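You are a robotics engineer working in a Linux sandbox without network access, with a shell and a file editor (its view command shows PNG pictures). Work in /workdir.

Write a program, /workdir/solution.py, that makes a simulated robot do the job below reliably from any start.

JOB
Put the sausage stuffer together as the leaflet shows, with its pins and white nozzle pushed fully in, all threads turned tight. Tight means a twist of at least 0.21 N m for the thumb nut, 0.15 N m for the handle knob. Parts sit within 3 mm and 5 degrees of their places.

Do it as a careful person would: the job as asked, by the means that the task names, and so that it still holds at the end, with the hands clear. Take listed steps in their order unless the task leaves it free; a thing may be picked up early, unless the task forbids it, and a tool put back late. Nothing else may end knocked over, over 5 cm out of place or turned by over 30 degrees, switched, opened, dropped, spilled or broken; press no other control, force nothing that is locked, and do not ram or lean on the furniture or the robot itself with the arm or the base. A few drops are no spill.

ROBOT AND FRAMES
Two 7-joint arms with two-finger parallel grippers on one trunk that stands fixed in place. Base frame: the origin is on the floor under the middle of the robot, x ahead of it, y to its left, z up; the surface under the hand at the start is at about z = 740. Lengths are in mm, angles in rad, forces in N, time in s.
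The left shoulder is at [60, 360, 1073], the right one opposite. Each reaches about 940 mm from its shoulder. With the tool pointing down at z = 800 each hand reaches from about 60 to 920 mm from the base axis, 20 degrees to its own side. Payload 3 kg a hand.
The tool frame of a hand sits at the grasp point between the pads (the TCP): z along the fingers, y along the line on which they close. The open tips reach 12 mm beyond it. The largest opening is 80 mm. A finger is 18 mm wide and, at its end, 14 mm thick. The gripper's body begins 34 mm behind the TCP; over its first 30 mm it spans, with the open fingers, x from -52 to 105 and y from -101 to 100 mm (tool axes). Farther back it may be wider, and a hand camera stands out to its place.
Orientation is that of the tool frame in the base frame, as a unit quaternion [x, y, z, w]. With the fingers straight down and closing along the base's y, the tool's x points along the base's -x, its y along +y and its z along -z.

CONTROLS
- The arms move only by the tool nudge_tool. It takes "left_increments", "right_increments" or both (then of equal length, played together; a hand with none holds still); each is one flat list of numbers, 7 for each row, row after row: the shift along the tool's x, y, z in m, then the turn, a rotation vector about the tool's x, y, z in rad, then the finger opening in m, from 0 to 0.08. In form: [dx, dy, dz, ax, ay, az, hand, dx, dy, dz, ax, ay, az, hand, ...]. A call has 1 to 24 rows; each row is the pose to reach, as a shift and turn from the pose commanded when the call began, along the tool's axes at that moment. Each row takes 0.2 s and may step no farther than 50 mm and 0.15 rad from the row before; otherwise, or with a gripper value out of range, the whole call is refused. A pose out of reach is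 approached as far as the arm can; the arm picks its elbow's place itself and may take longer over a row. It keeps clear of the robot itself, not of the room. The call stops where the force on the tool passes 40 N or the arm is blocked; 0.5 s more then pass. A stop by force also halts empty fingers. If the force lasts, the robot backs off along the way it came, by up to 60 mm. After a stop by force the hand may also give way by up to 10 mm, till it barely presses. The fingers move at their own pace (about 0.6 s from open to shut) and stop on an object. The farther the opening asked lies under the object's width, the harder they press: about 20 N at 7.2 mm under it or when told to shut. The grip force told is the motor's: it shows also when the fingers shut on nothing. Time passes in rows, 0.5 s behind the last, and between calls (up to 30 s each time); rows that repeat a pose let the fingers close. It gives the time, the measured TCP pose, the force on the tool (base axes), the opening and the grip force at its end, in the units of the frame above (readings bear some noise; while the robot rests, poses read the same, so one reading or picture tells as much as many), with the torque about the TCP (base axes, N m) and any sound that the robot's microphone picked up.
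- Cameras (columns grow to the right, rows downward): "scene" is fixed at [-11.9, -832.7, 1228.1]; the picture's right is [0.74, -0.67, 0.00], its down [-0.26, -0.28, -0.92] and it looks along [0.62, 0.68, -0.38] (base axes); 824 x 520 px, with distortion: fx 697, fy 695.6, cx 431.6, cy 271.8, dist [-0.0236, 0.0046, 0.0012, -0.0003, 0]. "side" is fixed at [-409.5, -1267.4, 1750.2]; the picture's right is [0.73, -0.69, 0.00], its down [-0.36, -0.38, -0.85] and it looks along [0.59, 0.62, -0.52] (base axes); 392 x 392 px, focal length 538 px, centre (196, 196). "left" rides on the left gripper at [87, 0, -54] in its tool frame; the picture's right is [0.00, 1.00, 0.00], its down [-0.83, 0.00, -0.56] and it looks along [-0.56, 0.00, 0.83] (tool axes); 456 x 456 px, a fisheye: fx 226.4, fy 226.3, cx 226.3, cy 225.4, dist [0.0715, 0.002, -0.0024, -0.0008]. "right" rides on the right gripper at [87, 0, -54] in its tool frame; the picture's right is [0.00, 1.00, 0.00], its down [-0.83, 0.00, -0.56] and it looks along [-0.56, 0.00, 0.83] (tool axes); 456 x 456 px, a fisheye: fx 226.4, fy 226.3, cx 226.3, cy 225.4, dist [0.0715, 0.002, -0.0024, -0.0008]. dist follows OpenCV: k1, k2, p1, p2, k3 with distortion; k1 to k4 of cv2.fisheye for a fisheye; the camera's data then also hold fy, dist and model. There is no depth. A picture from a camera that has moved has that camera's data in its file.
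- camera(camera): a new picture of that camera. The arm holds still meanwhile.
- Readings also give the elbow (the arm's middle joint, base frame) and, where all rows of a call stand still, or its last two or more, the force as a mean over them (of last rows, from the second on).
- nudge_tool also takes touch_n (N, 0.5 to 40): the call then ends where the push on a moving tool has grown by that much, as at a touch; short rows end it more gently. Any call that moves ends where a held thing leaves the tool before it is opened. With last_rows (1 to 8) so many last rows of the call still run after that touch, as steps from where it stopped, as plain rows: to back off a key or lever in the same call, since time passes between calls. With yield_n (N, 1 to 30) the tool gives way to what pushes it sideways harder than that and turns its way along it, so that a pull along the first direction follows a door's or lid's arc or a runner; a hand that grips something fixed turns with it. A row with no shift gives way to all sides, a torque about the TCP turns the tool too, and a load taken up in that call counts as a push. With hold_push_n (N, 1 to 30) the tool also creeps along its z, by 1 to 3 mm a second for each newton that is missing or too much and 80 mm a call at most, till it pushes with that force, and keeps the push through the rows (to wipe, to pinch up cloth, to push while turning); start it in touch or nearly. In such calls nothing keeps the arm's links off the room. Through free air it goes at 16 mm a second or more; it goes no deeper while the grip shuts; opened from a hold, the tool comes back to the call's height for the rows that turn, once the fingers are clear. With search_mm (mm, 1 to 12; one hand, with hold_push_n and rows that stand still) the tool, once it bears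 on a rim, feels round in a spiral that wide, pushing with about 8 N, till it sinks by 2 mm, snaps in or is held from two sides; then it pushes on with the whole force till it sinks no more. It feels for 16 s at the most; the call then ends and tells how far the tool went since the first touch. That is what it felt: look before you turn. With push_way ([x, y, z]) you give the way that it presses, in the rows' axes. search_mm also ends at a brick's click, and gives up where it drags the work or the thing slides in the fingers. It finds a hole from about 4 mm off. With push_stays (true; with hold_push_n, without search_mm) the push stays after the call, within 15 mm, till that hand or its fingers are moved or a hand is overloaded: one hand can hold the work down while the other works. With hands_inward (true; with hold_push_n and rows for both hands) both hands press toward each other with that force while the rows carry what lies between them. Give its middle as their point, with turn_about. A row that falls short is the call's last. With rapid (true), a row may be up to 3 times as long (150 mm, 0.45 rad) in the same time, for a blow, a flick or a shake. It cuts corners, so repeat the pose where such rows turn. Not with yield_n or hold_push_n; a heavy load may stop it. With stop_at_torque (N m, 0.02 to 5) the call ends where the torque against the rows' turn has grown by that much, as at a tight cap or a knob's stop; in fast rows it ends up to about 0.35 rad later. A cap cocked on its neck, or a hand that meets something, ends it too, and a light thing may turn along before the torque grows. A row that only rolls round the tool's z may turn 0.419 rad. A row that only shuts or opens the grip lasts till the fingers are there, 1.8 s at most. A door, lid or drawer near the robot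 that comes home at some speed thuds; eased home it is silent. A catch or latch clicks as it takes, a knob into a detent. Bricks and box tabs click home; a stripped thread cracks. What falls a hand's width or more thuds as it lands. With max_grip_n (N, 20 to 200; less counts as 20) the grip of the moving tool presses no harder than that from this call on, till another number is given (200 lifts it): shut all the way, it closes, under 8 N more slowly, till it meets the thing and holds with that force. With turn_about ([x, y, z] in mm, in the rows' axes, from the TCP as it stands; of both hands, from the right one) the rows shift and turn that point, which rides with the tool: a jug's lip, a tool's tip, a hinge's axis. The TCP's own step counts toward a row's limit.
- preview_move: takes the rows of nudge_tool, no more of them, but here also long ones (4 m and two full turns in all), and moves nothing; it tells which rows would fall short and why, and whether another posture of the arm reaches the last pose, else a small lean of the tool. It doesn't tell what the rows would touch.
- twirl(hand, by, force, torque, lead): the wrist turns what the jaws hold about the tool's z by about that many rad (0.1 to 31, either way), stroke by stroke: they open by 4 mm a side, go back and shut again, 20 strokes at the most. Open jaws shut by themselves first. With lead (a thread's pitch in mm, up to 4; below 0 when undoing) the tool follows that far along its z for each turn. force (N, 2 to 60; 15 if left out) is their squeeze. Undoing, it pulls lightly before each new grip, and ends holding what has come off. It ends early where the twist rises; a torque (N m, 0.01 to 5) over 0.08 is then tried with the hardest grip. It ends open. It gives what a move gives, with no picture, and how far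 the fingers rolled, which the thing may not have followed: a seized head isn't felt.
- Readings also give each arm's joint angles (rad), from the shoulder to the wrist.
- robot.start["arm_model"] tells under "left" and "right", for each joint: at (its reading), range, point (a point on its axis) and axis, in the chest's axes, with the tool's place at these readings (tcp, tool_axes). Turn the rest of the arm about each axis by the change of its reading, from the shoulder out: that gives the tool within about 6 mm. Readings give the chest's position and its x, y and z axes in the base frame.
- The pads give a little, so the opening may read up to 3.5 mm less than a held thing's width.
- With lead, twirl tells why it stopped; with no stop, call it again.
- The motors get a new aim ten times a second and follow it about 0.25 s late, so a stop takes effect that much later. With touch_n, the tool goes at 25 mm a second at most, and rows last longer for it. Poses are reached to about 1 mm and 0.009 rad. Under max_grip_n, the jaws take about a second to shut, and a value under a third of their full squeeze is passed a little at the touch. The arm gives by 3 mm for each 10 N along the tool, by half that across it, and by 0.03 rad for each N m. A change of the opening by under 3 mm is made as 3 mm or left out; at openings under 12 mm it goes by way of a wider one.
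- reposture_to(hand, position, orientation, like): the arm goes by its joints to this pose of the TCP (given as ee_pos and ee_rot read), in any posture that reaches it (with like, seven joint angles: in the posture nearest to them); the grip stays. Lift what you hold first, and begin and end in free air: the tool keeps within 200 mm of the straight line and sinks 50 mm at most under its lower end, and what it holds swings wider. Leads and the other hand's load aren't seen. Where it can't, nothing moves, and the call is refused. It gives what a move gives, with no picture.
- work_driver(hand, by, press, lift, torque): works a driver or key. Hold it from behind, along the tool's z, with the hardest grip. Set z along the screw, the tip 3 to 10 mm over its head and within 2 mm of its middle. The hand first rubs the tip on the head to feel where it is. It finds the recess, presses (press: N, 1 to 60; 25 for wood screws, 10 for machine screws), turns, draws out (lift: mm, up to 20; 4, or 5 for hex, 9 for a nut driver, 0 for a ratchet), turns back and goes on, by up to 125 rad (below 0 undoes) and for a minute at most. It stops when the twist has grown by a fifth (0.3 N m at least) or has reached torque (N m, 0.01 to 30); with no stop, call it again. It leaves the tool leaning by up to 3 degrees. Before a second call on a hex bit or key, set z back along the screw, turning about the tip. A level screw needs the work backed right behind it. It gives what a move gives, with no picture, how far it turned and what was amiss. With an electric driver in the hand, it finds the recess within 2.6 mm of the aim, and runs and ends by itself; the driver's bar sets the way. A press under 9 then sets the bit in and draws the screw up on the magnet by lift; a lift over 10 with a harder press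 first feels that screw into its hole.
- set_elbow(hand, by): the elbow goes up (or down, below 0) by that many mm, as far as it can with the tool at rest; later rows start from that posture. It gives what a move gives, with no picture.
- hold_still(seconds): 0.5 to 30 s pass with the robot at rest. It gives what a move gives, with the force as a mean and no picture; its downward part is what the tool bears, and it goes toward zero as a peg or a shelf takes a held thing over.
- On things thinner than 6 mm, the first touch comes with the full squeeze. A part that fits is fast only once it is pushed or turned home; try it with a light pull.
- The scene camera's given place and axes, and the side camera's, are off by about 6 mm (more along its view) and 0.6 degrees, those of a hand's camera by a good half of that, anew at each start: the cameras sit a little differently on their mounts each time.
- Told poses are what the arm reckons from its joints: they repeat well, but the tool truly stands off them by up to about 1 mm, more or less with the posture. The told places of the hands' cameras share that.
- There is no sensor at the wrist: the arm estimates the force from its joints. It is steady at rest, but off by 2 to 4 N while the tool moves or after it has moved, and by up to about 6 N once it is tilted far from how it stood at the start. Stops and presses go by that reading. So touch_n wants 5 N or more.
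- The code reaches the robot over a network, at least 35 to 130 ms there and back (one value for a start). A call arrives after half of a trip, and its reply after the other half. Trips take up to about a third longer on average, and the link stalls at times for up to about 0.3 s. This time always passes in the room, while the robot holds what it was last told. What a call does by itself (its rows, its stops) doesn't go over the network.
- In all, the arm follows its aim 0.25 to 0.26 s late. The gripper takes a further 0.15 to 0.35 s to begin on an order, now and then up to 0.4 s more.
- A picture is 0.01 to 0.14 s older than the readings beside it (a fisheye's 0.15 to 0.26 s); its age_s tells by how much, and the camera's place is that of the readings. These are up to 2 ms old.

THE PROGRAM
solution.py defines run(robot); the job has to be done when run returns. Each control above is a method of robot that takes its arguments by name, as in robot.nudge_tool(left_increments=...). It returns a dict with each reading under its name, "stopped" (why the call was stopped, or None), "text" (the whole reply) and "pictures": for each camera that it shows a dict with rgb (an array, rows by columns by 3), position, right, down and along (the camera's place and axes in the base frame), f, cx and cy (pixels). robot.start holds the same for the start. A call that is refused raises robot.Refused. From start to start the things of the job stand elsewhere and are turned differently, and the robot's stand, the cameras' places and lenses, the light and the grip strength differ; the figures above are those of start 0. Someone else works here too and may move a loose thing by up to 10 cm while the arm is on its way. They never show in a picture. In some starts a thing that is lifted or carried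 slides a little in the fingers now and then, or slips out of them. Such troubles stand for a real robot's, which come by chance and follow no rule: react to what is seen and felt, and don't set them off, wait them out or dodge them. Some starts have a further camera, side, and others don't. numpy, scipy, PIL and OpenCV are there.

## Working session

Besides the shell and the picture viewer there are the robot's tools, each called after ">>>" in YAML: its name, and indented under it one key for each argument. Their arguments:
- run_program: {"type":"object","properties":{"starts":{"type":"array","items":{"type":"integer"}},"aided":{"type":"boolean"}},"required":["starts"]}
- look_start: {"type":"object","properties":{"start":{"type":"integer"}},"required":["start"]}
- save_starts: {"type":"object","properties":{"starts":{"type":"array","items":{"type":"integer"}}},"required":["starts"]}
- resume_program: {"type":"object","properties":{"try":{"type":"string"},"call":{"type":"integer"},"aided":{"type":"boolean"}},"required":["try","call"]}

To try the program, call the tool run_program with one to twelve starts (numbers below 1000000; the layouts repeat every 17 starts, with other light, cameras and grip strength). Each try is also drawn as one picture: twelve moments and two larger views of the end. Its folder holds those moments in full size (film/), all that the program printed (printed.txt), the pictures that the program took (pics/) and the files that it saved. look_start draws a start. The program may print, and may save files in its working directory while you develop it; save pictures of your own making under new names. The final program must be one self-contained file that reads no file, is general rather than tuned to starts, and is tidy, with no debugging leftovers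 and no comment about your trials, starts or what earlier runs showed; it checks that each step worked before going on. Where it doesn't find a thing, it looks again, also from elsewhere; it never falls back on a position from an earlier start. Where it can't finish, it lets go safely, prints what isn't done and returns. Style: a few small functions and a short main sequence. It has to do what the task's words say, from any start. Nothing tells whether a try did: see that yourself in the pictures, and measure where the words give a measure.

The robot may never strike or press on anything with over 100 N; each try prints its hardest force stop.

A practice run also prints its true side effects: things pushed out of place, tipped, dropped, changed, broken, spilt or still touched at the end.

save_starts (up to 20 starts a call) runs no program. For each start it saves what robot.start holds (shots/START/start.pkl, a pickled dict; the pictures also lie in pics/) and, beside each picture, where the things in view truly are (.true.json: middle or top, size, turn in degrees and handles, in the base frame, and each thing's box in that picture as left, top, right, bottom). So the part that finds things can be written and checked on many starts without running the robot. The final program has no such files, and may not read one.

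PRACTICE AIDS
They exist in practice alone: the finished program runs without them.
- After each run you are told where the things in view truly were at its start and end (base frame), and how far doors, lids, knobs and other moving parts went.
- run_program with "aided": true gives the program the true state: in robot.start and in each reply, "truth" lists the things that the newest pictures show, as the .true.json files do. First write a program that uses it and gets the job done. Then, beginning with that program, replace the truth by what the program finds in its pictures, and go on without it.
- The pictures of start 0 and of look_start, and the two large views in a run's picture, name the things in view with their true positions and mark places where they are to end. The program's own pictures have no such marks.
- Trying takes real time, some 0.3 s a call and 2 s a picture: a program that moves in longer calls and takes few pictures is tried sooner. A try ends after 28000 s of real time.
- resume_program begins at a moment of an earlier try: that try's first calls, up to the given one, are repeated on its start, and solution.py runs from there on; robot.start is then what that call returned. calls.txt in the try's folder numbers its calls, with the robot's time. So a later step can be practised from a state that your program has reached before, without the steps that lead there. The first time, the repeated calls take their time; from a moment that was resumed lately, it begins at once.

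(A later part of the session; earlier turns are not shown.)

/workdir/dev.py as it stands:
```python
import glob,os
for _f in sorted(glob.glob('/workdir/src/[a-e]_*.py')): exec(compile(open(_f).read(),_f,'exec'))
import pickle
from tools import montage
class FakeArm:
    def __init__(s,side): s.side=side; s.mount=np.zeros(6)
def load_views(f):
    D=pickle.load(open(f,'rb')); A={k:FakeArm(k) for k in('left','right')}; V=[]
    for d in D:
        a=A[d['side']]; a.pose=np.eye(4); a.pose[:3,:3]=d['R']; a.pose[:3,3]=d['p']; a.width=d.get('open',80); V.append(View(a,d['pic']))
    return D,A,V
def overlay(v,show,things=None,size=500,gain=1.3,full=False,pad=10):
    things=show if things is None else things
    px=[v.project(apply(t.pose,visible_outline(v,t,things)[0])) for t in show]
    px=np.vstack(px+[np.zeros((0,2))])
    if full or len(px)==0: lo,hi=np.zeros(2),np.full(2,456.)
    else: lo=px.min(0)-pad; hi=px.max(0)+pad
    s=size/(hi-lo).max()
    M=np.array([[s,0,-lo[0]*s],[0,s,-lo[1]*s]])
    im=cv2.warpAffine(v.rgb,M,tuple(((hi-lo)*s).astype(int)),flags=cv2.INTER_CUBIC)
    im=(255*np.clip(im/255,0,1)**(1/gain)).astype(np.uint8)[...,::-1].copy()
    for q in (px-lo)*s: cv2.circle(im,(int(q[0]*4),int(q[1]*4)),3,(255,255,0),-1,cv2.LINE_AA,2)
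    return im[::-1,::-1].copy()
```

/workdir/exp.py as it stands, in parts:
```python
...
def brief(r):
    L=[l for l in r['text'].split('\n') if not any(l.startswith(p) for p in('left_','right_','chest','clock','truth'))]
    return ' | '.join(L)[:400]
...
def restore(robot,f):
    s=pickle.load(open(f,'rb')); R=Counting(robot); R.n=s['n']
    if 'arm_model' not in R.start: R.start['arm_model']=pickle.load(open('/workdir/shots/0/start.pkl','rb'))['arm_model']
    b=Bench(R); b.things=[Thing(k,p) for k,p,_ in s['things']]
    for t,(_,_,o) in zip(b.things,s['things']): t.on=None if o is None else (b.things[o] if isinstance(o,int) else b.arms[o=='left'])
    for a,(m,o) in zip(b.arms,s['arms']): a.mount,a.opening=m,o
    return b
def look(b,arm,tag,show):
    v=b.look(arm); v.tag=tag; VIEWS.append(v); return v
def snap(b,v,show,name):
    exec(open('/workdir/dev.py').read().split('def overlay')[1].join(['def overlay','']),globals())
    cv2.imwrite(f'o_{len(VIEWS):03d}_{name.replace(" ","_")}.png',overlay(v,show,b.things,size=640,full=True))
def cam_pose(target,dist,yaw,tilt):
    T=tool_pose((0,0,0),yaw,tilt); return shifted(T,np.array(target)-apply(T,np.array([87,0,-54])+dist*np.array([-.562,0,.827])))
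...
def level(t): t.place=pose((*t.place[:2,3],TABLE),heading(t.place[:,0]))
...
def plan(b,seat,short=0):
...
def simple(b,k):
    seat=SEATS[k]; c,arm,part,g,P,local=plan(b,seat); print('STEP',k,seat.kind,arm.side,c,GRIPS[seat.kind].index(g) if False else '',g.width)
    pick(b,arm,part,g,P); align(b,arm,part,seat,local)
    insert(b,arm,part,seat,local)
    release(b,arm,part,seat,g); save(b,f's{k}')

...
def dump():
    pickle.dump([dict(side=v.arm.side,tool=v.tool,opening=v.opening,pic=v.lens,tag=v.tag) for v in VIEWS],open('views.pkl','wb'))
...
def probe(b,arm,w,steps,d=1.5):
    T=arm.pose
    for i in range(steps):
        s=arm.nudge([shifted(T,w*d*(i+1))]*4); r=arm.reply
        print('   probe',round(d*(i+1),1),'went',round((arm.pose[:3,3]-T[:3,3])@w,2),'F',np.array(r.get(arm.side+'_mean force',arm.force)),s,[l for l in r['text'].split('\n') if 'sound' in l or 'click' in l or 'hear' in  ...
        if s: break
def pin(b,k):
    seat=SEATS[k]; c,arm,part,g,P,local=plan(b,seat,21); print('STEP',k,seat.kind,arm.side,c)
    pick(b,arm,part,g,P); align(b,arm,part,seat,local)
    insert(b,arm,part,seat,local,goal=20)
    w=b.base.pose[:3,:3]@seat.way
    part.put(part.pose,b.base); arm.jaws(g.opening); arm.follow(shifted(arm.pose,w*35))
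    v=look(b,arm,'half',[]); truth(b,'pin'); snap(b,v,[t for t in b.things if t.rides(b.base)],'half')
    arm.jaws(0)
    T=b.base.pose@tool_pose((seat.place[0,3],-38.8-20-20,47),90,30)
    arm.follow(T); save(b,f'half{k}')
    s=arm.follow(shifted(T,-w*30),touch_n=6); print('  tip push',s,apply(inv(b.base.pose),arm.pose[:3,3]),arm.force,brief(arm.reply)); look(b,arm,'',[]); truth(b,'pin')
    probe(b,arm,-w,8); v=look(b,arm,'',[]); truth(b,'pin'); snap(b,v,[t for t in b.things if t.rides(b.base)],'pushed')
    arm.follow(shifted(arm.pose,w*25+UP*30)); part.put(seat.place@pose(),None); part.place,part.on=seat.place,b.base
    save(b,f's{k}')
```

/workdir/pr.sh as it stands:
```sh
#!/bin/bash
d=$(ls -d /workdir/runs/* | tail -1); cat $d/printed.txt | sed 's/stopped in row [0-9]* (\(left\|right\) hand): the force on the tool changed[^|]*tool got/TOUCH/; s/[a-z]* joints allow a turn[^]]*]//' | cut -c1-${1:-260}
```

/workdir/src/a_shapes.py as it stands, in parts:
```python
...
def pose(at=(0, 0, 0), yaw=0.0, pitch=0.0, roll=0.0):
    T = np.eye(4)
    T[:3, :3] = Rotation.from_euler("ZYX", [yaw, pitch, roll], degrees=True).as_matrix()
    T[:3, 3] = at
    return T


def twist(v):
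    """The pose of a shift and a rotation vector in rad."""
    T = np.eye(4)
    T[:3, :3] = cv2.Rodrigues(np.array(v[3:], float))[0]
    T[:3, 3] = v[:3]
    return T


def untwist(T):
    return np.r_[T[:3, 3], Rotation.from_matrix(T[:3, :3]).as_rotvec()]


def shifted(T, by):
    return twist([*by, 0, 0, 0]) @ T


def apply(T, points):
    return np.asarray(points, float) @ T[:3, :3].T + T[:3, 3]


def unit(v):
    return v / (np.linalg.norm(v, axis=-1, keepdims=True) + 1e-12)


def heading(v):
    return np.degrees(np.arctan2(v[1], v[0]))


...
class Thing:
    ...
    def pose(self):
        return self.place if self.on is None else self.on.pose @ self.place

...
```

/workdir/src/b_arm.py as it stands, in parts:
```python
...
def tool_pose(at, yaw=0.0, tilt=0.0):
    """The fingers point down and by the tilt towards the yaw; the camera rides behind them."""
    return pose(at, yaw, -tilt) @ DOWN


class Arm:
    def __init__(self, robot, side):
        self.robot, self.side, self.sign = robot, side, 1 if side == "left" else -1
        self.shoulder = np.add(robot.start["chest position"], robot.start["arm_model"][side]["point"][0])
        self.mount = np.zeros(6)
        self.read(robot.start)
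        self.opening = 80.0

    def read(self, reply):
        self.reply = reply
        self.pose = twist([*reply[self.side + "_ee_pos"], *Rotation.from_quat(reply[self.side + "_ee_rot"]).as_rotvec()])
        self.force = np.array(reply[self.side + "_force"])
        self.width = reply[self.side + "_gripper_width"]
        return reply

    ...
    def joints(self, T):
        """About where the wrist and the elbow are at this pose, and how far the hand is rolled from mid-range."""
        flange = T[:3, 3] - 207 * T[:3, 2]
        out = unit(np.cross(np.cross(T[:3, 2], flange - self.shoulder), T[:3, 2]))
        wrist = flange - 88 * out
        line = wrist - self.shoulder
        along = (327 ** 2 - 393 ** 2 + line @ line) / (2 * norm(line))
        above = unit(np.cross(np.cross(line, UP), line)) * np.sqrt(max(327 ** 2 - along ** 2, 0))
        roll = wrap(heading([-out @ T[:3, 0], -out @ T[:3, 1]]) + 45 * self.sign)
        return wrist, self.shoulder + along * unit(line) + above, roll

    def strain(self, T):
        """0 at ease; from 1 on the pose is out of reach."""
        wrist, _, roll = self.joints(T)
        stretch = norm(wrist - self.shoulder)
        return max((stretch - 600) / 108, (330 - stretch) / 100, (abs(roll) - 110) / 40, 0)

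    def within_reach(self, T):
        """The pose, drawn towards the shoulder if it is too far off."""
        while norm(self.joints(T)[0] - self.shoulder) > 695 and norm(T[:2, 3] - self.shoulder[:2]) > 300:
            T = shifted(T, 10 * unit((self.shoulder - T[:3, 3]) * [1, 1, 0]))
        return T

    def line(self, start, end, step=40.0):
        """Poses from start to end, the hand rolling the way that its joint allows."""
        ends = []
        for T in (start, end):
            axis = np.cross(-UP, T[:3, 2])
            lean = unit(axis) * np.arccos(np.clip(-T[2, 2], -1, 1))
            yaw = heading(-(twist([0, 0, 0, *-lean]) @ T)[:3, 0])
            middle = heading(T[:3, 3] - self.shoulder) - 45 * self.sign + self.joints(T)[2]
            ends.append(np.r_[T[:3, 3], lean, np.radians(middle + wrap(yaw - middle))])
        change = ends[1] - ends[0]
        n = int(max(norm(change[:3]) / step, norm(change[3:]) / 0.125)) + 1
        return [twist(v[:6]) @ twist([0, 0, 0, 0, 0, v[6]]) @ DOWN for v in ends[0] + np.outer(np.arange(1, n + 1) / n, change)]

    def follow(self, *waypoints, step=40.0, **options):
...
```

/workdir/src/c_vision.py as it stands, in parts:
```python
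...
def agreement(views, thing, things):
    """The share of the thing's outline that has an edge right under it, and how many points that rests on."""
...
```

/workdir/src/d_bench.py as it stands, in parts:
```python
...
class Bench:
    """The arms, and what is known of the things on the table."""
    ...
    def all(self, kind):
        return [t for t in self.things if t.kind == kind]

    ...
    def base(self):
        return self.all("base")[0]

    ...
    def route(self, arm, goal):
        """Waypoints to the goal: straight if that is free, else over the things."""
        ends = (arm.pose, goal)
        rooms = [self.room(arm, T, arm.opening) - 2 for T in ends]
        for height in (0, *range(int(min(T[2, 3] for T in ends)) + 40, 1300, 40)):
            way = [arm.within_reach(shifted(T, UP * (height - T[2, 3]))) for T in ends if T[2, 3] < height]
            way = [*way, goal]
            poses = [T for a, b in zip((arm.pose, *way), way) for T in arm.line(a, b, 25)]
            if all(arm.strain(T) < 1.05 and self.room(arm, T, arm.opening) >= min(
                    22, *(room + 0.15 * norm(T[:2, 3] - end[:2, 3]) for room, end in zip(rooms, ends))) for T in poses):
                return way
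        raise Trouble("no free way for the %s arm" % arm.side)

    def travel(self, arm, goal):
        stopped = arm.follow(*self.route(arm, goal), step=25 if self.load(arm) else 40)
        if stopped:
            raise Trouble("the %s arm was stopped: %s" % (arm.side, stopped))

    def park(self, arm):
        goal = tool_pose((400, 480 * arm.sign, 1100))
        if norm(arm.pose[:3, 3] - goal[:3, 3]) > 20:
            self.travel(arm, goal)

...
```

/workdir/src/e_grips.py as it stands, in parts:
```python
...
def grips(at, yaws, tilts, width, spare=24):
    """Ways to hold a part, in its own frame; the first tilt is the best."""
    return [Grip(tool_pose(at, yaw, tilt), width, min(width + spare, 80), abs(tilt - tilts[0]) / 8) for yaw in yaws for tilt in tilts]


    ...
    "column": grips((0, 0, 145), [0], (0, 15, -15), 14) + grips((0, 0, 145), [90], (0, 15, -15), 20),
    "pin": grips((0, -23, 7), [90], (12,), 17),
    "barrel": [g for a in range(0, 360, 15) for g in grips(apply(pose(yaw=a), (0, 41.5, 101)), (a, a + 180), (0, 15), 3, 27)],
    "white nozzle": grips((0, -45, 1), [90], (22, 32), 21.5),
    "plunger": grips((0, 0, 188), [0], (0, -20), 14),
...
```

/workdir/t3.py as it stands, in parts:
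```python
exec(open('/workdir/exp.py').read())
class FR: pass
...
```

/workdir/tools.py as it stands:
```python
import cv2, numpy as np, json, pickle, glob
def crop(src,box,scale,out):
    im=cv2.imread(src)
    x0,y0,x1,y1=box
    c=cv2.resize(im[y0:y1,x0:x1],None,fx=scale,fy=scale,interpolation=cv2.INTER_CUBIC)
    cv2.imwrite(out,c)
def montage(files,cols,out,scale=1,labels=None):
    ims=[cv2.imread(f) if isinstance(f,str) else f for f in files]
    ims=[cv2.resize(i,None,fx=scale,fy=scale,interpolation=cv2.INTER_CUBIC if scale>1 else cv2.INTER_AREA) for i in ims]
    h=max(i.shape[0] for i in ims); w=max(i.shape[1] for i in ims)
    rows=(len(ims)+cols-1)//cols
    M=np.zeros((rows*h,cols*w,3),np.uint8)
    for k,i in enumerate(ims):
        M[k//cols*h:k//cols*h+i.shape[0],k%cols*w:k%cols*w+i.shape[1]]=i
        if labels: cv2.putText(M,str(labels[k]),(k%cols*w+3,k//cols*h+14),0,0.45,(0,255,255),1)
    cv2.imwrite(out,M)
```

>>> resume_program:
  try: "009_start16"
  call: 46
  aided: true

```text
start 16: the program ran to its end; ended at 258 s after 145 calls; force stops 2, the hardest at 40 N; side effects: none; picture: runs/010_start16/film.png
truly, at the start (base frame, mm): stuffer base middle [641.0, -36.0, 768.0], turned -91.0 degrees; column middle [620.0, 245.0, 834.0], turned -95.0 degrees; lock pin middle [531.0, -205.0, 748.0], turned 172.0 degrees; column middle [616.0, 190.0, 834.0], turned -95.0 degrees; lock pin middle [659.0, -223.0, 748.0], turned -116.0 degrees; stuffer barrel middle [746.0, -371.0, 797.0], turned -173.0 degrees; wide nozzle middle [547.0, 203.0, 770.0], turned -76.0 degrees; plunger middle [464.0, -474.0, 850.0], turned -43.0 degrees; barrel cover middle [476.0, -19.0, 754.0], turned 178.0 degrees; cross bar middle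 [718.0, 263.0, 746.0], turned 94.0 degrees; plunger handle middle [445.0, 218.0, 748.0], turned 180.0 degrees; narrow nozzle middle [611.0, 138.0, 827.0], turned -95.0 degrees; thumb nut middle [592.0, -260.0, 751.0], turned -159.0 degrees; thumb nut middle [449.0, 145.0, 751.0], turned 111.0 degrees; handle knob middle [455.0, -146.0, 752.0], turned 165.0 degrees; parts holder middle [579.0, 198.0, 767.0], turned -95.0 degrees
truly, at the end (base frame, mm): stuffer base middle [643.0, -36.0, 768.0], turned -92.0 degrees; column middle [644.0, -124.0, 844.0], turned -92.0 degrees; lock pin middle [501.0, -299.0, 748.0], turned -91.0 degrees; column middle [649.0, 52.0, 844.0], turned -91.0 degrees; lock pin middle [618.0, 52.0, 777.0], turned -90.0 degrees; stuffer barrel middle [746.0, -371.0, 797.0], turned -173.0 degrees; wide nozzle middle [546.0, 204.0, 770.0], turned -76.0 degrees; plunger middle [464.0, -474.0, 850.0], turned -43.0 degrees; barrel cover middle [476.0, -19.0, 754.0], turned 178.0 degrees; cross bar middle [718.0, 263.0, 746.0], turned 94.0 degrees; plunger handle middle [445.0, 218.0, 748.0], turned 180.0 degrees; narrow nozzle middle [694.0, -103.0, 813.0], turned 179.0 degrees; thumb nut middle [592.0, -260.0, 751.0], turned -159.0 degrees; thumb nut middle [449.0, 145.0, 751.0], turned 111.0 degrees; handle knob middle [455.0, -146.0, 752.0], turned 165.0 degrees; parts holder middle [578.0, 198.0, 767.0], turned -95.0 degrees
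 0.87 104.13] -91.0 0 [756.0, 932.0] {}
    true column [-89.92   3.31 104.42] -91.0 0 [756.0, 932.0] {}
== saved s2 at call 150 clock None
STEP 3 pin right 18.904170421131855
 pick pin right moved [-0.65 -1.03  0.    0.    0.   -0.7 ] agree (np.float64(0.639053247868989), 147)
  down None [-0.48 -0.33  0.31  0.14  0.18 -0.14]
  width 17.5 26.0 F [ 0.4 -2.2  3. ] [-0.4  -0.43  0.19  0.14  0.18 -0.14]
  lifted None 17.5 F [-1.4  0.4  0. ] M [-0.04, -0.22, -0.09]
  align inhand [-2.06  0.14  0.36  0.03 -0.55  0.08] base [-2.32  4.43  0.77  0.01  0.09 -0.68] agree [  0.76 128.  ] [  0.64 761.  ]
  align inhand [-0.48  0.38  0.34  0.01 -0.45 -0.03] base [-0.3  -0.03 -0.06  0.    0.03 -0.12] agree [  0.79 125.  ] [  0.61 789.  ]
  push None left [  0.52 -20.28  -0.54] F [-0.9 -1.4  0.2]
    true stuffer base [ 0.59 -6.25 27.57] -91.0 0 [740.0, 796.0] {}
    true lock pin [ 265.18 -143.22    7.64] -91.0 0 [740.0, 756.0] {}
    true lock pin [-87.1  -34.25  36.52] -90.0 7 [765.0, 789.0] {}
== saved half3 at call 178 clock 244.3
  tip push stopped in row 1 (right hand): the force on the tool passed its limit at 40 N (the readings are from after the stop); the commanded pose is now the measured one [-87.92 -77.07  47.1 ] [-1.6 -1.7  0.5] right joints allow a turn about the tool's z of: [1.92, -5.411] | stops so far: 1, the hardest at 40 N | stopped in row 1 (right hand): the force on the tool passed its limit at 40 N (the readings are from after the stop); the commanded pose is now the measured one
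    true stuffer base [ 0.59 -6.25 27.57] -91.0 0 [740.0, 796.0] {}
    true lock pin [ 265.18 -143.22    7.64] -91.0 0 [740.0, 756.0] {}
    true lock pin [-87.11 -33.25  36.52] -90.0 10 [764.0, 790.0] {}
   probe 1.5 went 1.79 F [-0.13 -3.72  1.79] None []
   probe 3.0 went 2.3 F [-1.4  -2.5   2.28] None []
   probe 4.5 went 2.5 F [-8.98 -5.24  5.6 ] None []
   probe 6.0 went 2.5 F [-16.81  -5.13   8.29] None []
   probe 7.5 went 6.08 F [-23.1   -3.28   9.94] None []
   probe 9.0 went 7.38 F [-26.54  -1.25  14.58] None []
   probe 10.5 went 7.98 F [-29.72   1.31  17.5 ] stopped in row 3 (right hand): the force on the tool passed its limit at 40 N (the readings are from after the stop); the commanded pose is now the measured one []
    true stuffer base [ 0.57 -4.25 27.57] -92.0 0 [740.0, 796.0] {}
    true lock pin [ 265.18 -143.22    7.64] -91.0 0 [740.0, 756.0] {}
    true lock pin [-87.15 -30.25  35.52] -91.0 13 [762.0, 791.0] {}
== saved s3 at call 191 clock 258.0
```

```bash
cd /workdir && ./pr.sh | head -12; python -c "
from tools import *
import glob
f=sorted(glob.glob('runs/010_start16/o_*'))[-5:]+sorted(glob.glob('runs/010_start16/film/*'))[-1:]
montage(f,3,'v/a.png',0.9,[x[-24:] for x in f])"
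```

```text
MOVE pin 8.88888888888889 9.966699527456221
 pick pin right moved [-1.35 -0.58  0.    0.    0.   -0.7 ] agree (np.float64(0.6610597936542557), 193)
  down None [ 0.6   0.    0.9  -0.14  0.34  0.06]
  width 17.5 26.0 F [ 0.1 -1.2  1.8] [ 0.5   0.02  1.1  -0.14  0.34  0.63]
  lifted None 17.5 F [ 1.1 -1.1 -0.1] M [0.1, 0.05, -0.01]
  set TOUCH [ 499.8  -301.08  747.8 ]
MOVE pin inf 8.88888888888889
 pick pin right moved [ 0.21  3.29  0.    0.    0.   -0.58] agree (np.float64(0.6715907959320795), 147)
  down None [ 0.56 -0.14  0.5   0.2  -0.16 -0.09]
  width 17.5 25.9 F [-1.1 -1.6  2.4] [ 0.87  0.04  0.2   0.16  0.2  -0.23]
  lifted None 17.5 F [-1.7 -1.2  0.7] M [0.07, -0.24, -0.01]
  set TOUCH [ 520.67 -214.99  747.89]
```

View /workdir/v/a.png

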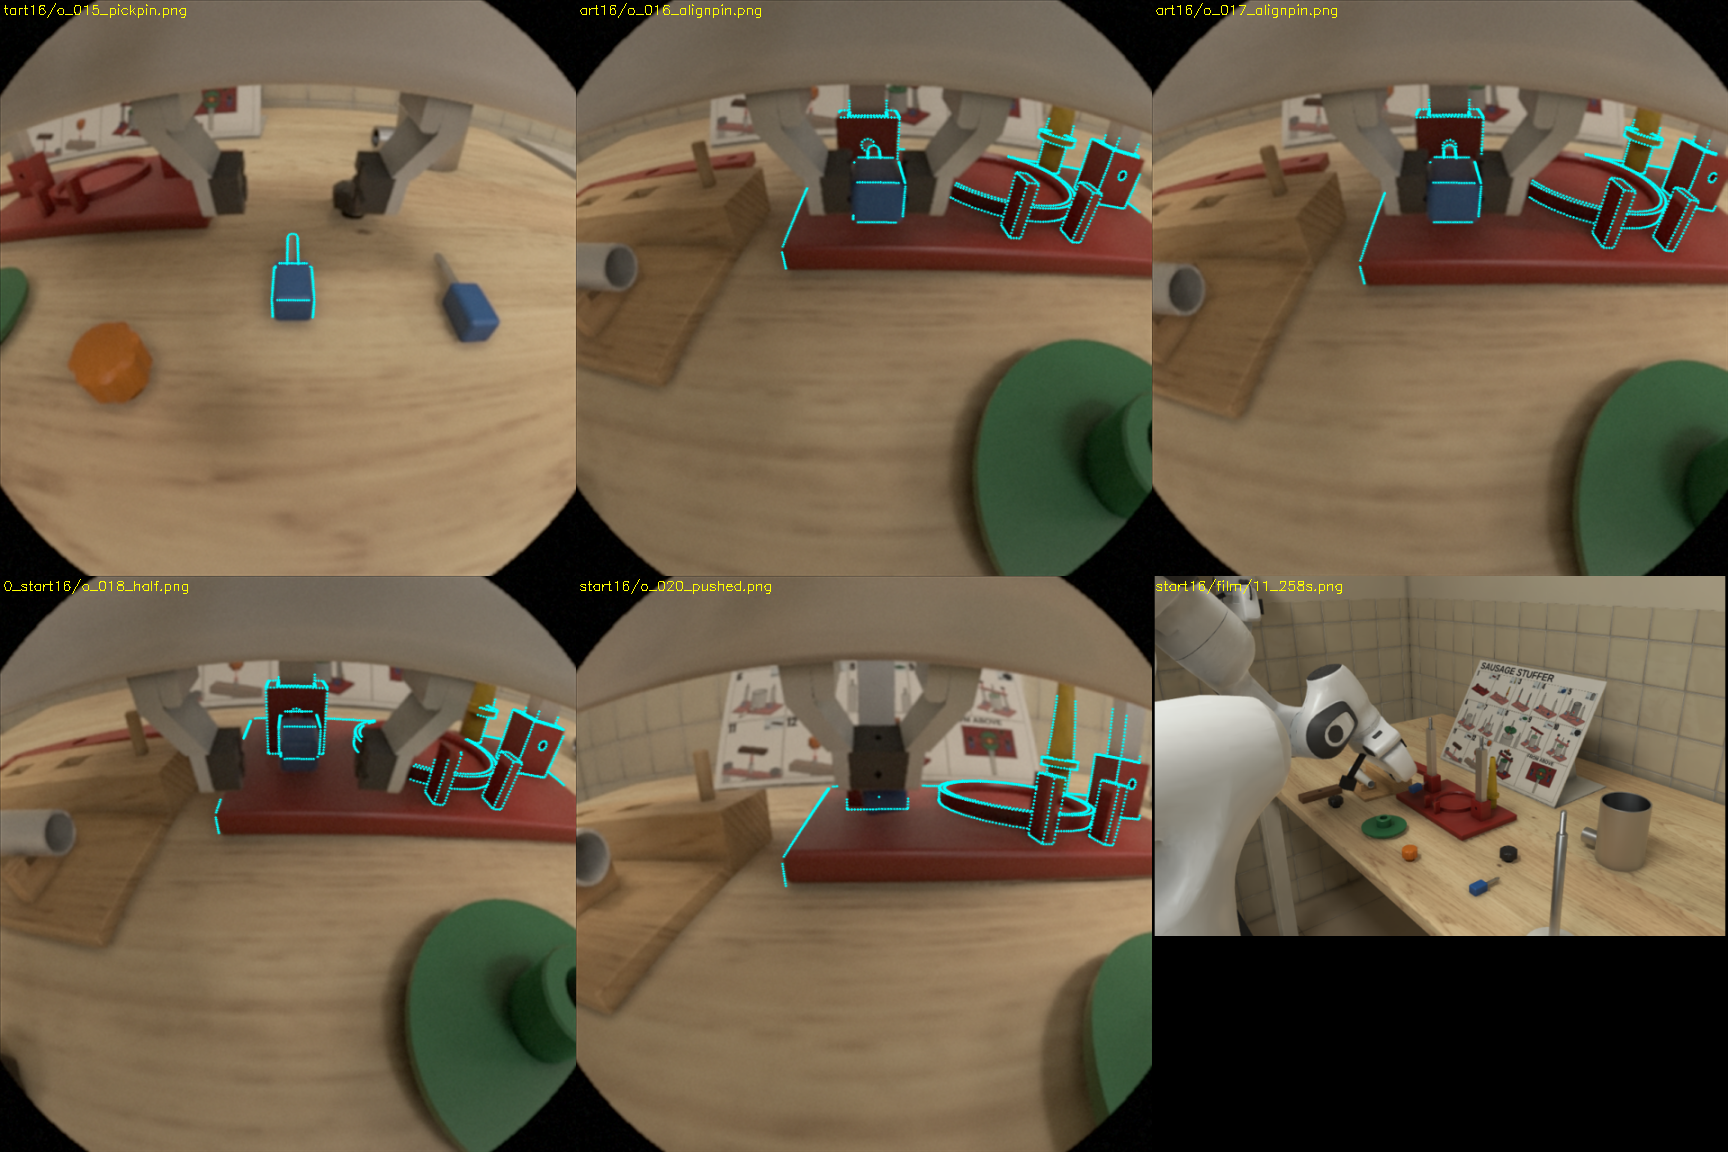

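```bash
cd /workdir && python - <<'E'
s=open('/workdir/src/e_grips.py').read()
s=s.replace('grips((0, -23, 7), [90], (12,), 17)','grips((0, -26, 8.5), [90], (23,), 18)')
s=s.replace('grips((0, -45, 1), [90], (22, 32), 21.5)','grips((0, -60, 1), [90], (0, 10), 20.5) + grips((0, -46, 3), [90], (22,), 21.5)')
open('/workdir/src/e_grips.py','w').write(s)
s=open('/workdir/exp.py').read()
s=s.replace("plan(b,seat,21)","plan(b,seat,7)").replace("goal=20)","goal=5)").replace("-38.8-20-20,47),90,30)","-38.8-5-14-12,44.5),90,33)").replace("shifted(T,-w*30),touch_n=6","shifted(T,-w*22),step=5,touch_n=6").replace("probe(b,arm,-w,8)","probe(b,arm,-w,6,1)")
open('/workdir/exp.py','w').write(s)
E
cat > solution.py <<'E'
exec(open('/workdir/exp.py').read())
def run(robot):
    b=restore(robot,'/workdir/runs/010_start16/s2.pkl'); R,L=b.arms
    try:
        pin(b,3); pin(b,4)
    finally: dump()
E
```

```text
(no output)
```

>>> resume_program:
  try: "010_start16"
  call: 150
  aided: true

```text
start 16: the program crashed; ended at 256 s after 40 calls; force stops 0; side effects: none; picture: runs/011_start16/film.png
truly, at the start (base frame, mm): stuffer base middle [641.0, -36.0, 768.0], turned -91.0 degrees; column middle [620.0, 245.0, 834.0], turned -95.0 degrees; lock pin middle [531.0, -205.0, 748.0], turned 172.0 degrees; column middle [616.0, 190.0, 834.0], turned -95.0 degrees; lock pin middle [659.0, -223.0, 748.0], turned -116.0 degrees; stuffer barrel middle [746.0, -371.0, 797.0], turned -173.0 degrees; wide nozzle middle [547.0, 203.0, 770.0], turned -76.0 degrees; plunger middle [464.0, -474.0, 850.0], turned -43.0 degrees; barrel cover middle [476.0, -19.0, 754.0], turned 178.0 degrees; cross bar middle [718.0, 263.0, 746.0], turned 94.0 degrees; plunger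 handle middle [445.0, 218.0, 748.0], turned 180.0 degrees; narrow nozzle middle [611.0, 138.0, 827.0], turned -95.0 degrees; thumb nut middle [592.0, -260.0, 751.0], turned -159.0 degrees; thumb nut middle [449.0, 145.0, 751.0], turned 111.0 degrees; handle knob middle [455.0, -146.0, 752.0], turned 165.0 degrees; parts holder middle [579.0, 198.0, 767.0], turned -95.0 degrees
truly, at the end (base frame, mm): stuffer base middle [644.0, -35.0, 768.0], turned -92.0 degrees; column middle [645.0, -124.0, 844.0], turned -92.0 degrees; lock pin middle [501.0, -299.0, 748.0], turned -91.0 degrees; column middle [651.0, 52.0, 844.0], turned -92.0 degrees; lock pin middle [640.0, 53.0, 780.0], turned -92.0 degrees; stuffer barrel middle [746.0, -371.0, 797.0], turned -173.0 degrees; wide nozzle middle [546.0, 204.0, 770.0], turned -76.0 degrees; plunger middle [464.0, -474.0, 850.0], turned -43.0 degrees; barrel cover middle [476.0, -19.0, 754.0], turned 178.0 degrees; cross bar middle [718.0, 263.0, 746.0], turned 94.0 degrees; plunger handle middle [445.0, 218.0, 748.0], turned 180.0 degrees; narrow nozzle middle [695.0, -104.0, 813.0], turned 178.0 degrees; thumb nut middle [592.0, -260.0, 751.0], turned -159.0 degrees; thumb nut middle [449.0, 145.0, 751.0], turned 111.0 degrees; handle knob middle [455.0, -146.0, 752.0], turned 165.0 degrees; parts holder middle [578.0, 198.0, 767.0], turned -95.0 degrees
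 0.56 107.  ] [  0.74 735.  ]
  align inhand [ 1.41 -0.44 -0.99  0.01  0.2   0.06] base [ 0.15 -0.03  0.28 -0.01  0.01 -0.02] agree [  0.75 110.  ] [  0.76 779.  ]
  push None left [ 0.49 -4.98 -0.44] F [-1.3 -3.   1.8]
    true stuffer base [-0.36 -4.72 27.51] -91.0 0 [740.0, 796.0] {}
    true lock pin [ 262.42 -145.06    6.94] -91.0 0 [740.0, 756.0] {}
    true lock pin [-88.34 -11.61  39.72] -91.0 2 [771.0, 789.0] {}
== saved half3 at call 177 clock 240.0
  tip push stopped in row 5 (left hand): the force on the tool changed by as much as was asked; the commanded pose now lies on the row's line, as far along as the tool got [-87.98 -54.61  43.84] [0.1 2.3 0.3] left joints allow a turn about the tool's z of: [5.76, -2.443] | stopped in row 5 (left hand): the force on the tool changed by as much as was asked; the commanded pose now lies on the row's line, as far along as the tool got
    true stuffer base [-0.36 -4.72 27.51] -91.0 0 [740.0, 796.0] {}
    true lock pin [ 262.42 -145.06    6.94] -91.0 0 [740.0, 756.0] {}
    true lock pin [-88.34 -10.61  39.72] -91.0 1 [771.0, 788.0] {}
   probe 1 went 0.3 F [-2.1   2.16  0.03] None []
   probe 2 went 0.2 F [-6.63  1.69  0.1 ] None []
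   probe 3 went 0.5 F [-12.95   1.57  -0.67] None []
   probe 4 went 3.4 F [-17.16   2.25  -0.95] None []
   probe 5 went 4.8 F [-16.95   2.54  -0.32] None []
   probe 6 went 6.0 F [-17.6    2.5   -0.16] None []
    true stuffer base [-1.35 -1.72 27.51] -92.0 0 [740.0, 796.0] {}
    true lock pin [ 262.42 -145.06    6.94] -91.0 0 [740.0, 756.0] {}
    true lock pin [-89.33  -5.61  39.72] -92.0 0 [772.0, 788.0] {}
== saved s3 at call 189 clock 253.5
STEP 4 pin right 17.258652837576477
Traceback (most recent call last):
  File "solution.py", line 5, in run
    pin(b,3); pin(b,4)
              ~~~^^^^^
  File "<string>", line 138, in pin
  File "<string>", line 63, in pick
  File "/workdir/src/d_bench.py", line 58, in park
    self.travel(arm, goal)
    ~~~~~~~~~~~^^^^^^^^^^^
  File "/workdir/src/d_bench.py", line 53, in travel
    raise Trouble("the %s arm was stopped: %s" % (arm.side, stopped))
<run_path>.Trouble: the left arm was stopped: stopped in row 11 (left hand): the arm was blocked (forearm on something outside); the commanded pose is now the measured one
```

```bash
cd /workdir && ./pr.sh | head -40
```

```text
STEP 3 pin left 15.755237809786253
 pick pin left moved [ 1.15 -1.95  0.    0.    0.    0.12] agree (np.float64(0.6583704370338723), 145)
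  down None [0.06 0.2  0.52 0.05 0.27 0.11]
  width 17.5 25.7 F [1.1 1.1 1.4] [ 0.1   0.2   0.61 -0.04  0.27  0.25]
  lifted None 17.5 F [ 1.1  3.3 -0.6] M [-0.25, 0.25, 0.01]
  align inhand [ 0.66 -1.27 -1.25  0.01  1.77  0.  ] base [-1.82  2.93  0.48  0.06 -0.05 -0.05] agree [  0.56 107.  ] [  0.74 735.  ]
  align inhand [ 1.41 -0.44 -0.99  0.01  0.2   0.06] base [ 0.15 -0.03  0.28 -0.01  0.01 -0.02] agree [  0.75 110.  ] [  0.76 779.  ]
  push None left [ 0.49 -4.98 -0.44] F [-1.3 -3.   1.8]
    true stuffer base [-0.36 -4.72 27.51] -91.0 0 [740.0, 796.0] {}
    true lock pin [ 262.42 -145.06    6.94] -91.0 0 [740.0, 756.0] {}
    true lock pin [-88.34 -11.61  39.72] -91.0 2 [771.0, 789.0] {}
== saved half3 at call 177 clock 240.0
  tip push TOUCH [-87.98 -54.61  43.84] [0.1 2.3 0.3]  | stopped in row 5 (left hand): the force on the tool changed by as much as was asked; the commanded pose now lies on the row's line, as far along as the tool got
    true stuffer base [-0.36 -4.72 27.51] -91.0 0 [740.0, 796.0] {}
    true lock pin [ 262.42 -145.06    6.94] -91.0 0 [740.0, 756.0] {}
    true lock pin [-88.34 -10.61  39.72] -91.0 1 [771.0, 788.0] {}
   probe 1 went 0.3 F [-2.1   2.16  0.03] None []
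   probe 2 went 0.2 F [-6.63  1.69  0.1 ] None []
   probe 3 went 0.5 F [-12.95   1.57  -0.67] None []
   probe 4 went 3.4 F [-17.16   2.25  -0.95] None []
   probe 5 went 4.8 F [-16.95   2.54  -0.32] None []
   probe 6 went 6.0 F [-17.6    2.5   -0.16] None []
    true stuffer base [-1.35 -1.72 27.51] -92.0 0 [740.0, 796.0] {}
    true lock pin [ 262.42 -145.06    6.94] -91.0 0 [740.0, 756.0] {}
    true lock pin [-89.33  -5.61  39.72] -92.0 0 [772.0, 788.0] {}
== saved s3 at call 189 clock 253.5
STEP 4 pin right 17.258652837576477
Traceback (most recent call last):
  File "solution.py", line 5, in run
    pin(b,3); pin(b,4)
              ~~~^^^^^
  File "<string>", line 138, in pin
  File "<string>", line 63, in pick
  File "/workdir/src/d_bench.py", line 58, in park
    self.travel(arm, goal)
    ~~~~~~~~~~~^^^^^^^^^^^
```

View /workdir/runs/011_start16/film.png

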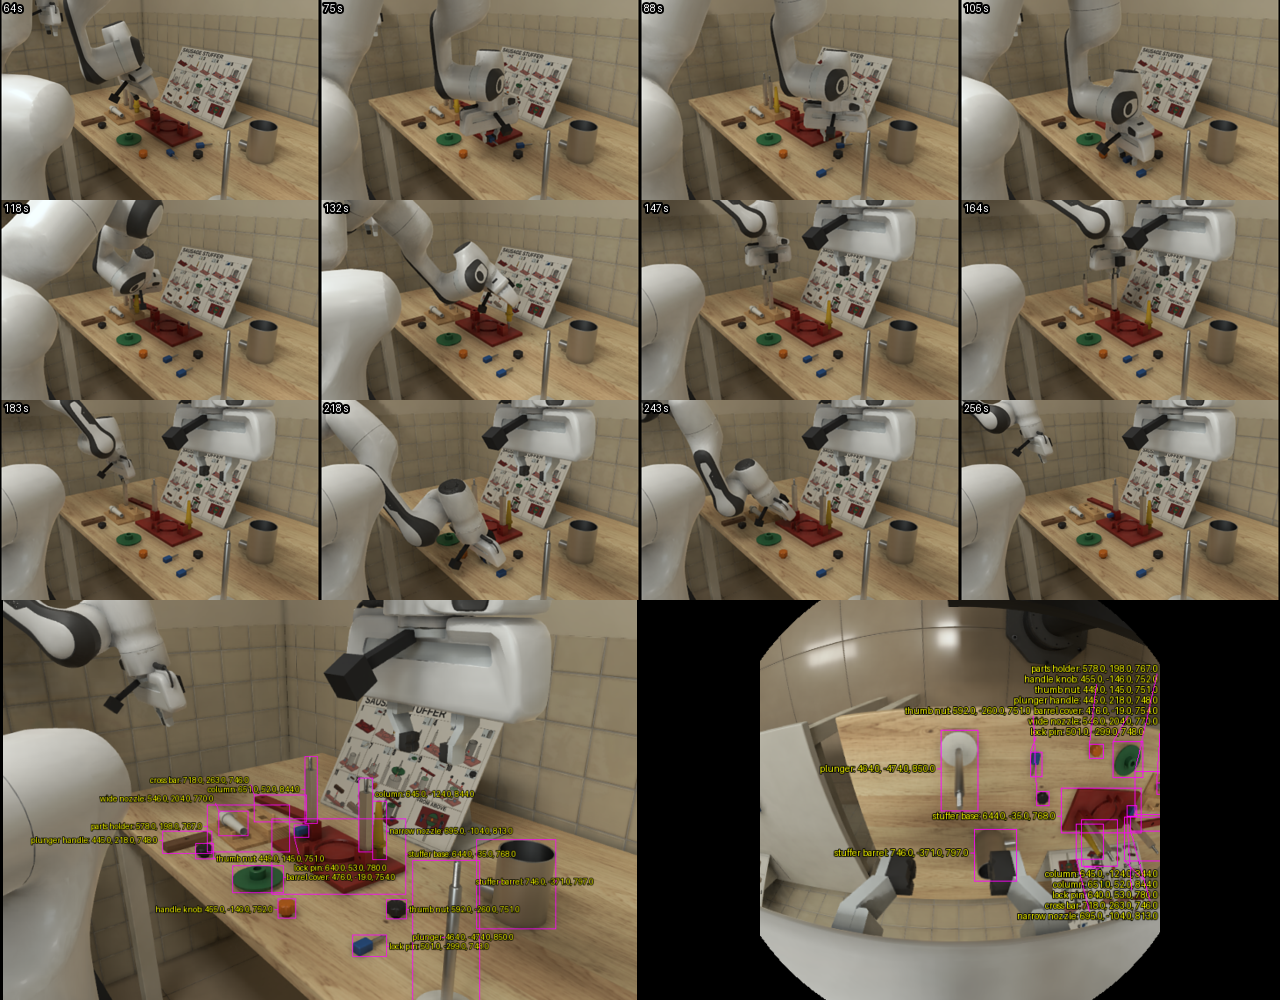

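```bash
cd /workdir && cat >> exp.py <<'E'
def posture(arm,tag=''):
    w,e,roll=arm.joints(arm.pose); r=arm.reply
    print('   posture',tag,arm.side,arm.pose[:3,3].round(),'elbow',np.array(r[arm.side+'_elbow']).round(),'model',e.round(),'q',np.array(r[arm.side+'_joint angles']),'roll',round(roll))
E
cat > solution.py <<'E'
exec(open('/workdir/exp.py').read())
def run(robot):
    b=restore(robot,'/workdir/runs/011_start16/s3.pkl'); R,L=b.arms
    try:
        posture(L); posture(R)
        L.read(b.robot.set_elbow(hand='left',by=300)); posture(L,'raised'); print(brief(L.reply))
        L.opening=80
        L.follow(shifted(L.pose,UP*200)); posture(L,'up')
        B=b.base.pose
        for T in (cam_pose(apply(B,(-88,-15,40)),240,0,-33),cam_pose(apply(B,(-88,-15,40)),150,-91,20)):
            b.travel(L,T); posture(L); v=look(b,L,'',[]); level(b.base); fit([v],{b.base:SEEN},b.things,(8,5,3,2,1.5,1.2))
            p=[t for t in b.all('pin') if t.on][0]; fit([v],{p:(.3,3,.3,.5,.5,.5)},b.things); print(p.place[:3,3]); snap(b,v,[p],'gap')
        for T in b.route(L,tool_pose((400,480,1100))):
            print(L.follow(T)); posture(L)
    finally: dump()
E
```

```text
(no output)
```

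>>> resume_program:
  try: "011_start16"
  call: 189
  aided: true

```text
start 16: the program ran to its end; ended at 271 s after 9 calls; force stops 0; side effects: none; picture: runs/012_start16/film.png
truly, at the start (base frame, mm): stuffer base middle [641.0, -36.0, 768.0], turned -91.0 degrees; column middle [620.0, 245.0, 834.0], turned -95.0 degrees; lock pin middle [531.0, -205.0, 748.0], turned 172.0 degrees; column middle [616.0, 190.0, 834.0], turned -95.0 degrees; lock pin middle [659.0, -223.0, 748.0], turned -116.0 degrees; stuffer barrel middle [746.0, -371.0, 797.0], turned -173.0 degrees; wide nozzle middle [547.0, 203.0, 770.0], turned -76.0 degrees; plunger middle [464.0, -474.0, 850.0], turned -43.0 degrees; barrel cover middle [476.0, -19.0, 754.0], turned 178.0 degrees; cross bar middle [718.0, 263.0, 746.0], turned 94.0 degrees; plunger handle middle [445.0, 218.0, 748.0], turned 180.0 degrees; narrow nozzle middle [611.0, 138.0, 827.0], turned -95.0 degrees; thumb nut middle [592.0, -260.0, 751.0], turned -159.0 degrees; thumb nut middle [449.0, 145.0, 751.0], turned 111.0 degrees; handle knob middle [455.0, -146.0, 752.0], turned 165.0 degrees; parts holder middle [579.0, 198.0, 767.0], turned -95.0 degrees
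truly, at the end (base frame, mm): stuffer base middle [644.0, -35.0, 768.0], turned -92.0 degrees; column middle [645.0, -124.0, 844.0], turned -92.0 degrees; lock pin middle [501.0, -299.0, 748.0], turned -91.0 degrees; column middle [651.0, 52.0, 844.0], turned -92.0 degrees; lock pin middle [640.0, 53.0, 780.0], turned -92.0 degrees; stuffer barrel middle [746.0, -371.0, 797.0], turned -173.0 degrees; wide nozzle middle [546.0, 204.0, 770.0], turned -76.0 degrees; plunger middle [464.0, -474.0, 850.0], turned -43.0 degrees; barrel cover middle [476.0, -19.0, 754.0], turned 178.0 degrees; cross bar middle [718.0, 263.0, 746.0], turned 94.0 degrees; plunger handle middle [445.0, 218.0, 748.0], turned 180.0 degrees; narrow nozzle middle [695.0, -104.0, 813.0], turned 178.0 degrees; thumb nut middle [592.0, -260.0, 751.0], turned -159.0 degrees; thumb nut middle [449.0, 145.0, 751.0], turned 111.0 degrees; handle knob middle [455.0, -146.0, 752.0], turned 165.0 degrees
   posture  left [578.  53. 815.] elbow [ 187.  137. 1275.] model [ 256.  226. 1298.] q [ 1.25  0.69 -0.66  2.28 -0.01 -0.15  0.83] roll 92
   posture  right [ 401. -481. 1100.] elbow [  18. -197. 1353.] model [ -45. -322. 1381.] q [ 2.1   0.74 -2.55  2.55  0.41  1.26 -0.71] roll -25
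   posture raised left [579.  52. 816.] elbow [ 248.  220. 1300.] model [ 255.  226. 1298.] q [ 0.74  0.55 -0.28  2.09 -1.52  0.13  2.04] roll 92
left hand out of reach, approached as far as the arm can: row 1
   posture up left [ 578.   53. 1015.] elbow [ 153.  304. 1381.] model [ 150.  295. 1381.] q [ 0.59  0.08 -0.05  2.27 -0.78  0.39  1.21] roll 83
   posture  left [669.  52. 928.] elbow [ 354.  244. 1157.] model [ 352.  241. 1160.] q [0.34 1.06 0.13 0.76 0.12 1.85 0.44] roll 73
[-88.02  -8.33  40.5 ]
   posture  left [633.  72. 853.] elbow [ 300.  335. 1293.] model [ 278.  276. 1302.] q [-0.06  0.6   0.5   1.98  0.12  0.5  -1.34] roll -28
[-88.17  -9.35  40.33]
None
   posture  left [ 400.  479. 1098.] elbow [ -31.  287. 1378.] model [ -46.  324. 1380.] q [-0.55 -0.61  0.18  2.58  0.11  1.18 -0.43] roll 26
```

```bash
cd /workdir && python -c "
import cv2,glob,numpy as np
from tools import *
def z(f,b,s=5):
    im=cv2.imread(f)[::-1,::-1]; im=(255*(im/255.)**0.7).astype(np.uint8)
    return cv2.resize(im[b[1]:b[3],b[0]:b[2]],None,fx=s,fy=s,interpolation=cv2.INTER_CUBIC)
f=sorted(glob.glob('runs/012_start16/pics/*left.png')); print(f)
montage([z(f[-2],(180,170,300,290),7),z(f[-1],(170,150,330,310),5)],2,'v/a.png')"
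```

```text
['runs/012_start16/pics/232_left.png', 'runs/012_start16/pics/235_left.png']
```

View /workdir/v/a.png

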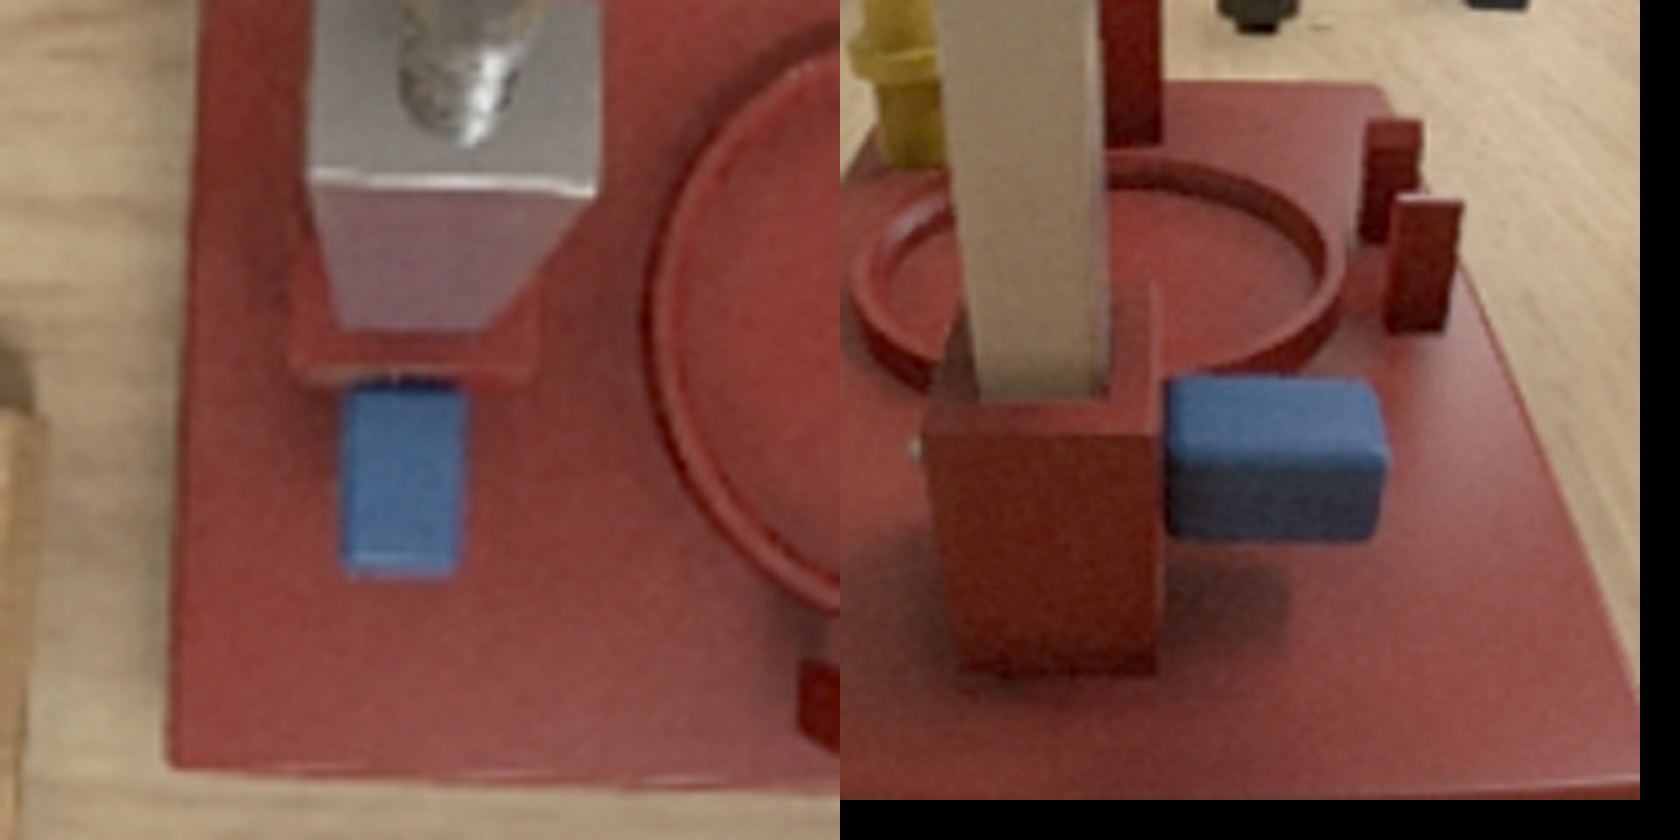

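```bash
cd /workdir && python - <<'E'
s=open('/workdir/src/b_arm.py').read()
s=s.replace("above = unit(np.cross(np.cross(line, UP), line))","above = unit(np.cross(np.cross(line, -T[:3, 2]), line))")
s=s.replace("(330 - stretch) / 100","(400 - stretch) / 110")
s=s.replace('''    def line(self''','''    def line(self''')
s=s.replace('''class Arm:''','''def upright(T):
    """The same pose without its tilt."""
    lean = unit(np.cross(-UP, T[:3, 2])) * np.arccos(np.clip(-T[2, 2], -1, 1))
    return tool_pose(T[:3, 3], heading(-(twist([0, 0, 0, *-lean]) @ T)[:3, 0]))


class Arm:''')
s=s.replace('''            axis = np.cross(-UP, T[:3, 2])
            lean = unit(axis) * np.arccos(np.clip(-T[2, 2], -1, 1))
            yaw = heading(-(twist([0, 0, 0, *-lean]) @ T)[:3, 0])
''','''            lean, yaw = untwist(T @ inv(upright(T)))[3:], heading(-upright(T)[:3, 0])
''')
open('/workdir/src/b_arm.py','w').write(s)
s=open('/workdir/src/d_bench.py').read()
s=s.replace('''            way = [arm.within_reach(shifted(T, UP * (height - T[2, 3]))) for T in ends if T[2, 3] < height]
            way = [*way, goal]
''','''            way = [shifted(T, UP * max(height - T[2, 3], 0)) for T in ends]
            across = way[1][:3, 3] - way[0][:3, 3]
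            if norm(across) > 250:
                way[1:1] = upright(shifted(way[0], 0.2 * across)), upright(shifted(way[1], -0.2 * across))
            way = [*(arm.within_reach(T) for T in way), goal]
''').replace("tool_pose((400, 480 * arm.sign, 1100))","tool_pose((540, 430 * arm.sign, 1100))")
open('/workdir/src/d_bench.py','w').write(s)
s=open('/workdir/src/b_arm.py').read()
s=s.replace("        n = int(max(norm(change[:3]) / step, norm(change[3:]) / 0.125)) + 1","        n = int(np.ceil(max(norm(change[:3]) / step, norm(change[3:]) / 0.125) - 1e-6))")
s=s.replace("np.arange(1, n + 1) / n","np.arange(1, n + 1) / max(n, 1)").replace("> 695 and","> 705 and")
open('/workdir/src/b_arm.py','w').write(s)
E
cat >> exp.py <<'E'
_travel=Bench.travel
def _t(b,arm,goal):
    _travel(b,arm,goal); e=arm.joints(arm.pose)[1]; r=arm.reply; d=norm(e-r[arm.side+'_elbow'])
    if d>45 or 'reach' in r['text'] or norm(arm.pose[:3,3]-goal[:3,3])>2: posture(arm,'dev %.0f miss %.1f'%(d,norm(arm.pose[:3,3]-goal[:3,3])))
Bench.travel=_t
def scan_yaw(b,v,part):
    P=part.place; best=max(range(-40,41,4),key=lambda a:(setattr(part,'place',P@pose(yaw=a)),agreement([v],part,b.things)[0])[1]); part.place=P@pose(yaw=best); print('  yaw scan',best)
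E
cat > solution.py <<'E'
exec(open('/workdir/exp.py').read())
def run(robot):
    b=restore(robot,'/workdir/runs/011_start16/s3.pkl'); R,L=b.arms
    try:
        L.opening=80; L.follow(shifted(L.pose,UP*100)); b.travel(L,cam_pose(apply(b.base.pose,(-88,-15,40)),240,0,-10))
        v=look(b,L,'',[]); level(b.base); fit([v],{b.base:SEEN},b.things,(8,5,3,2,1.5,1.2)); level(b.base)
        pin(b,4)
        b.park(R)
        n=[t for t in b.all('nut') if t.pose[1,3]<0][0]
        simple(b,5); simple(b,6)
    finally: dump()
E
```

```text
(no output)
```

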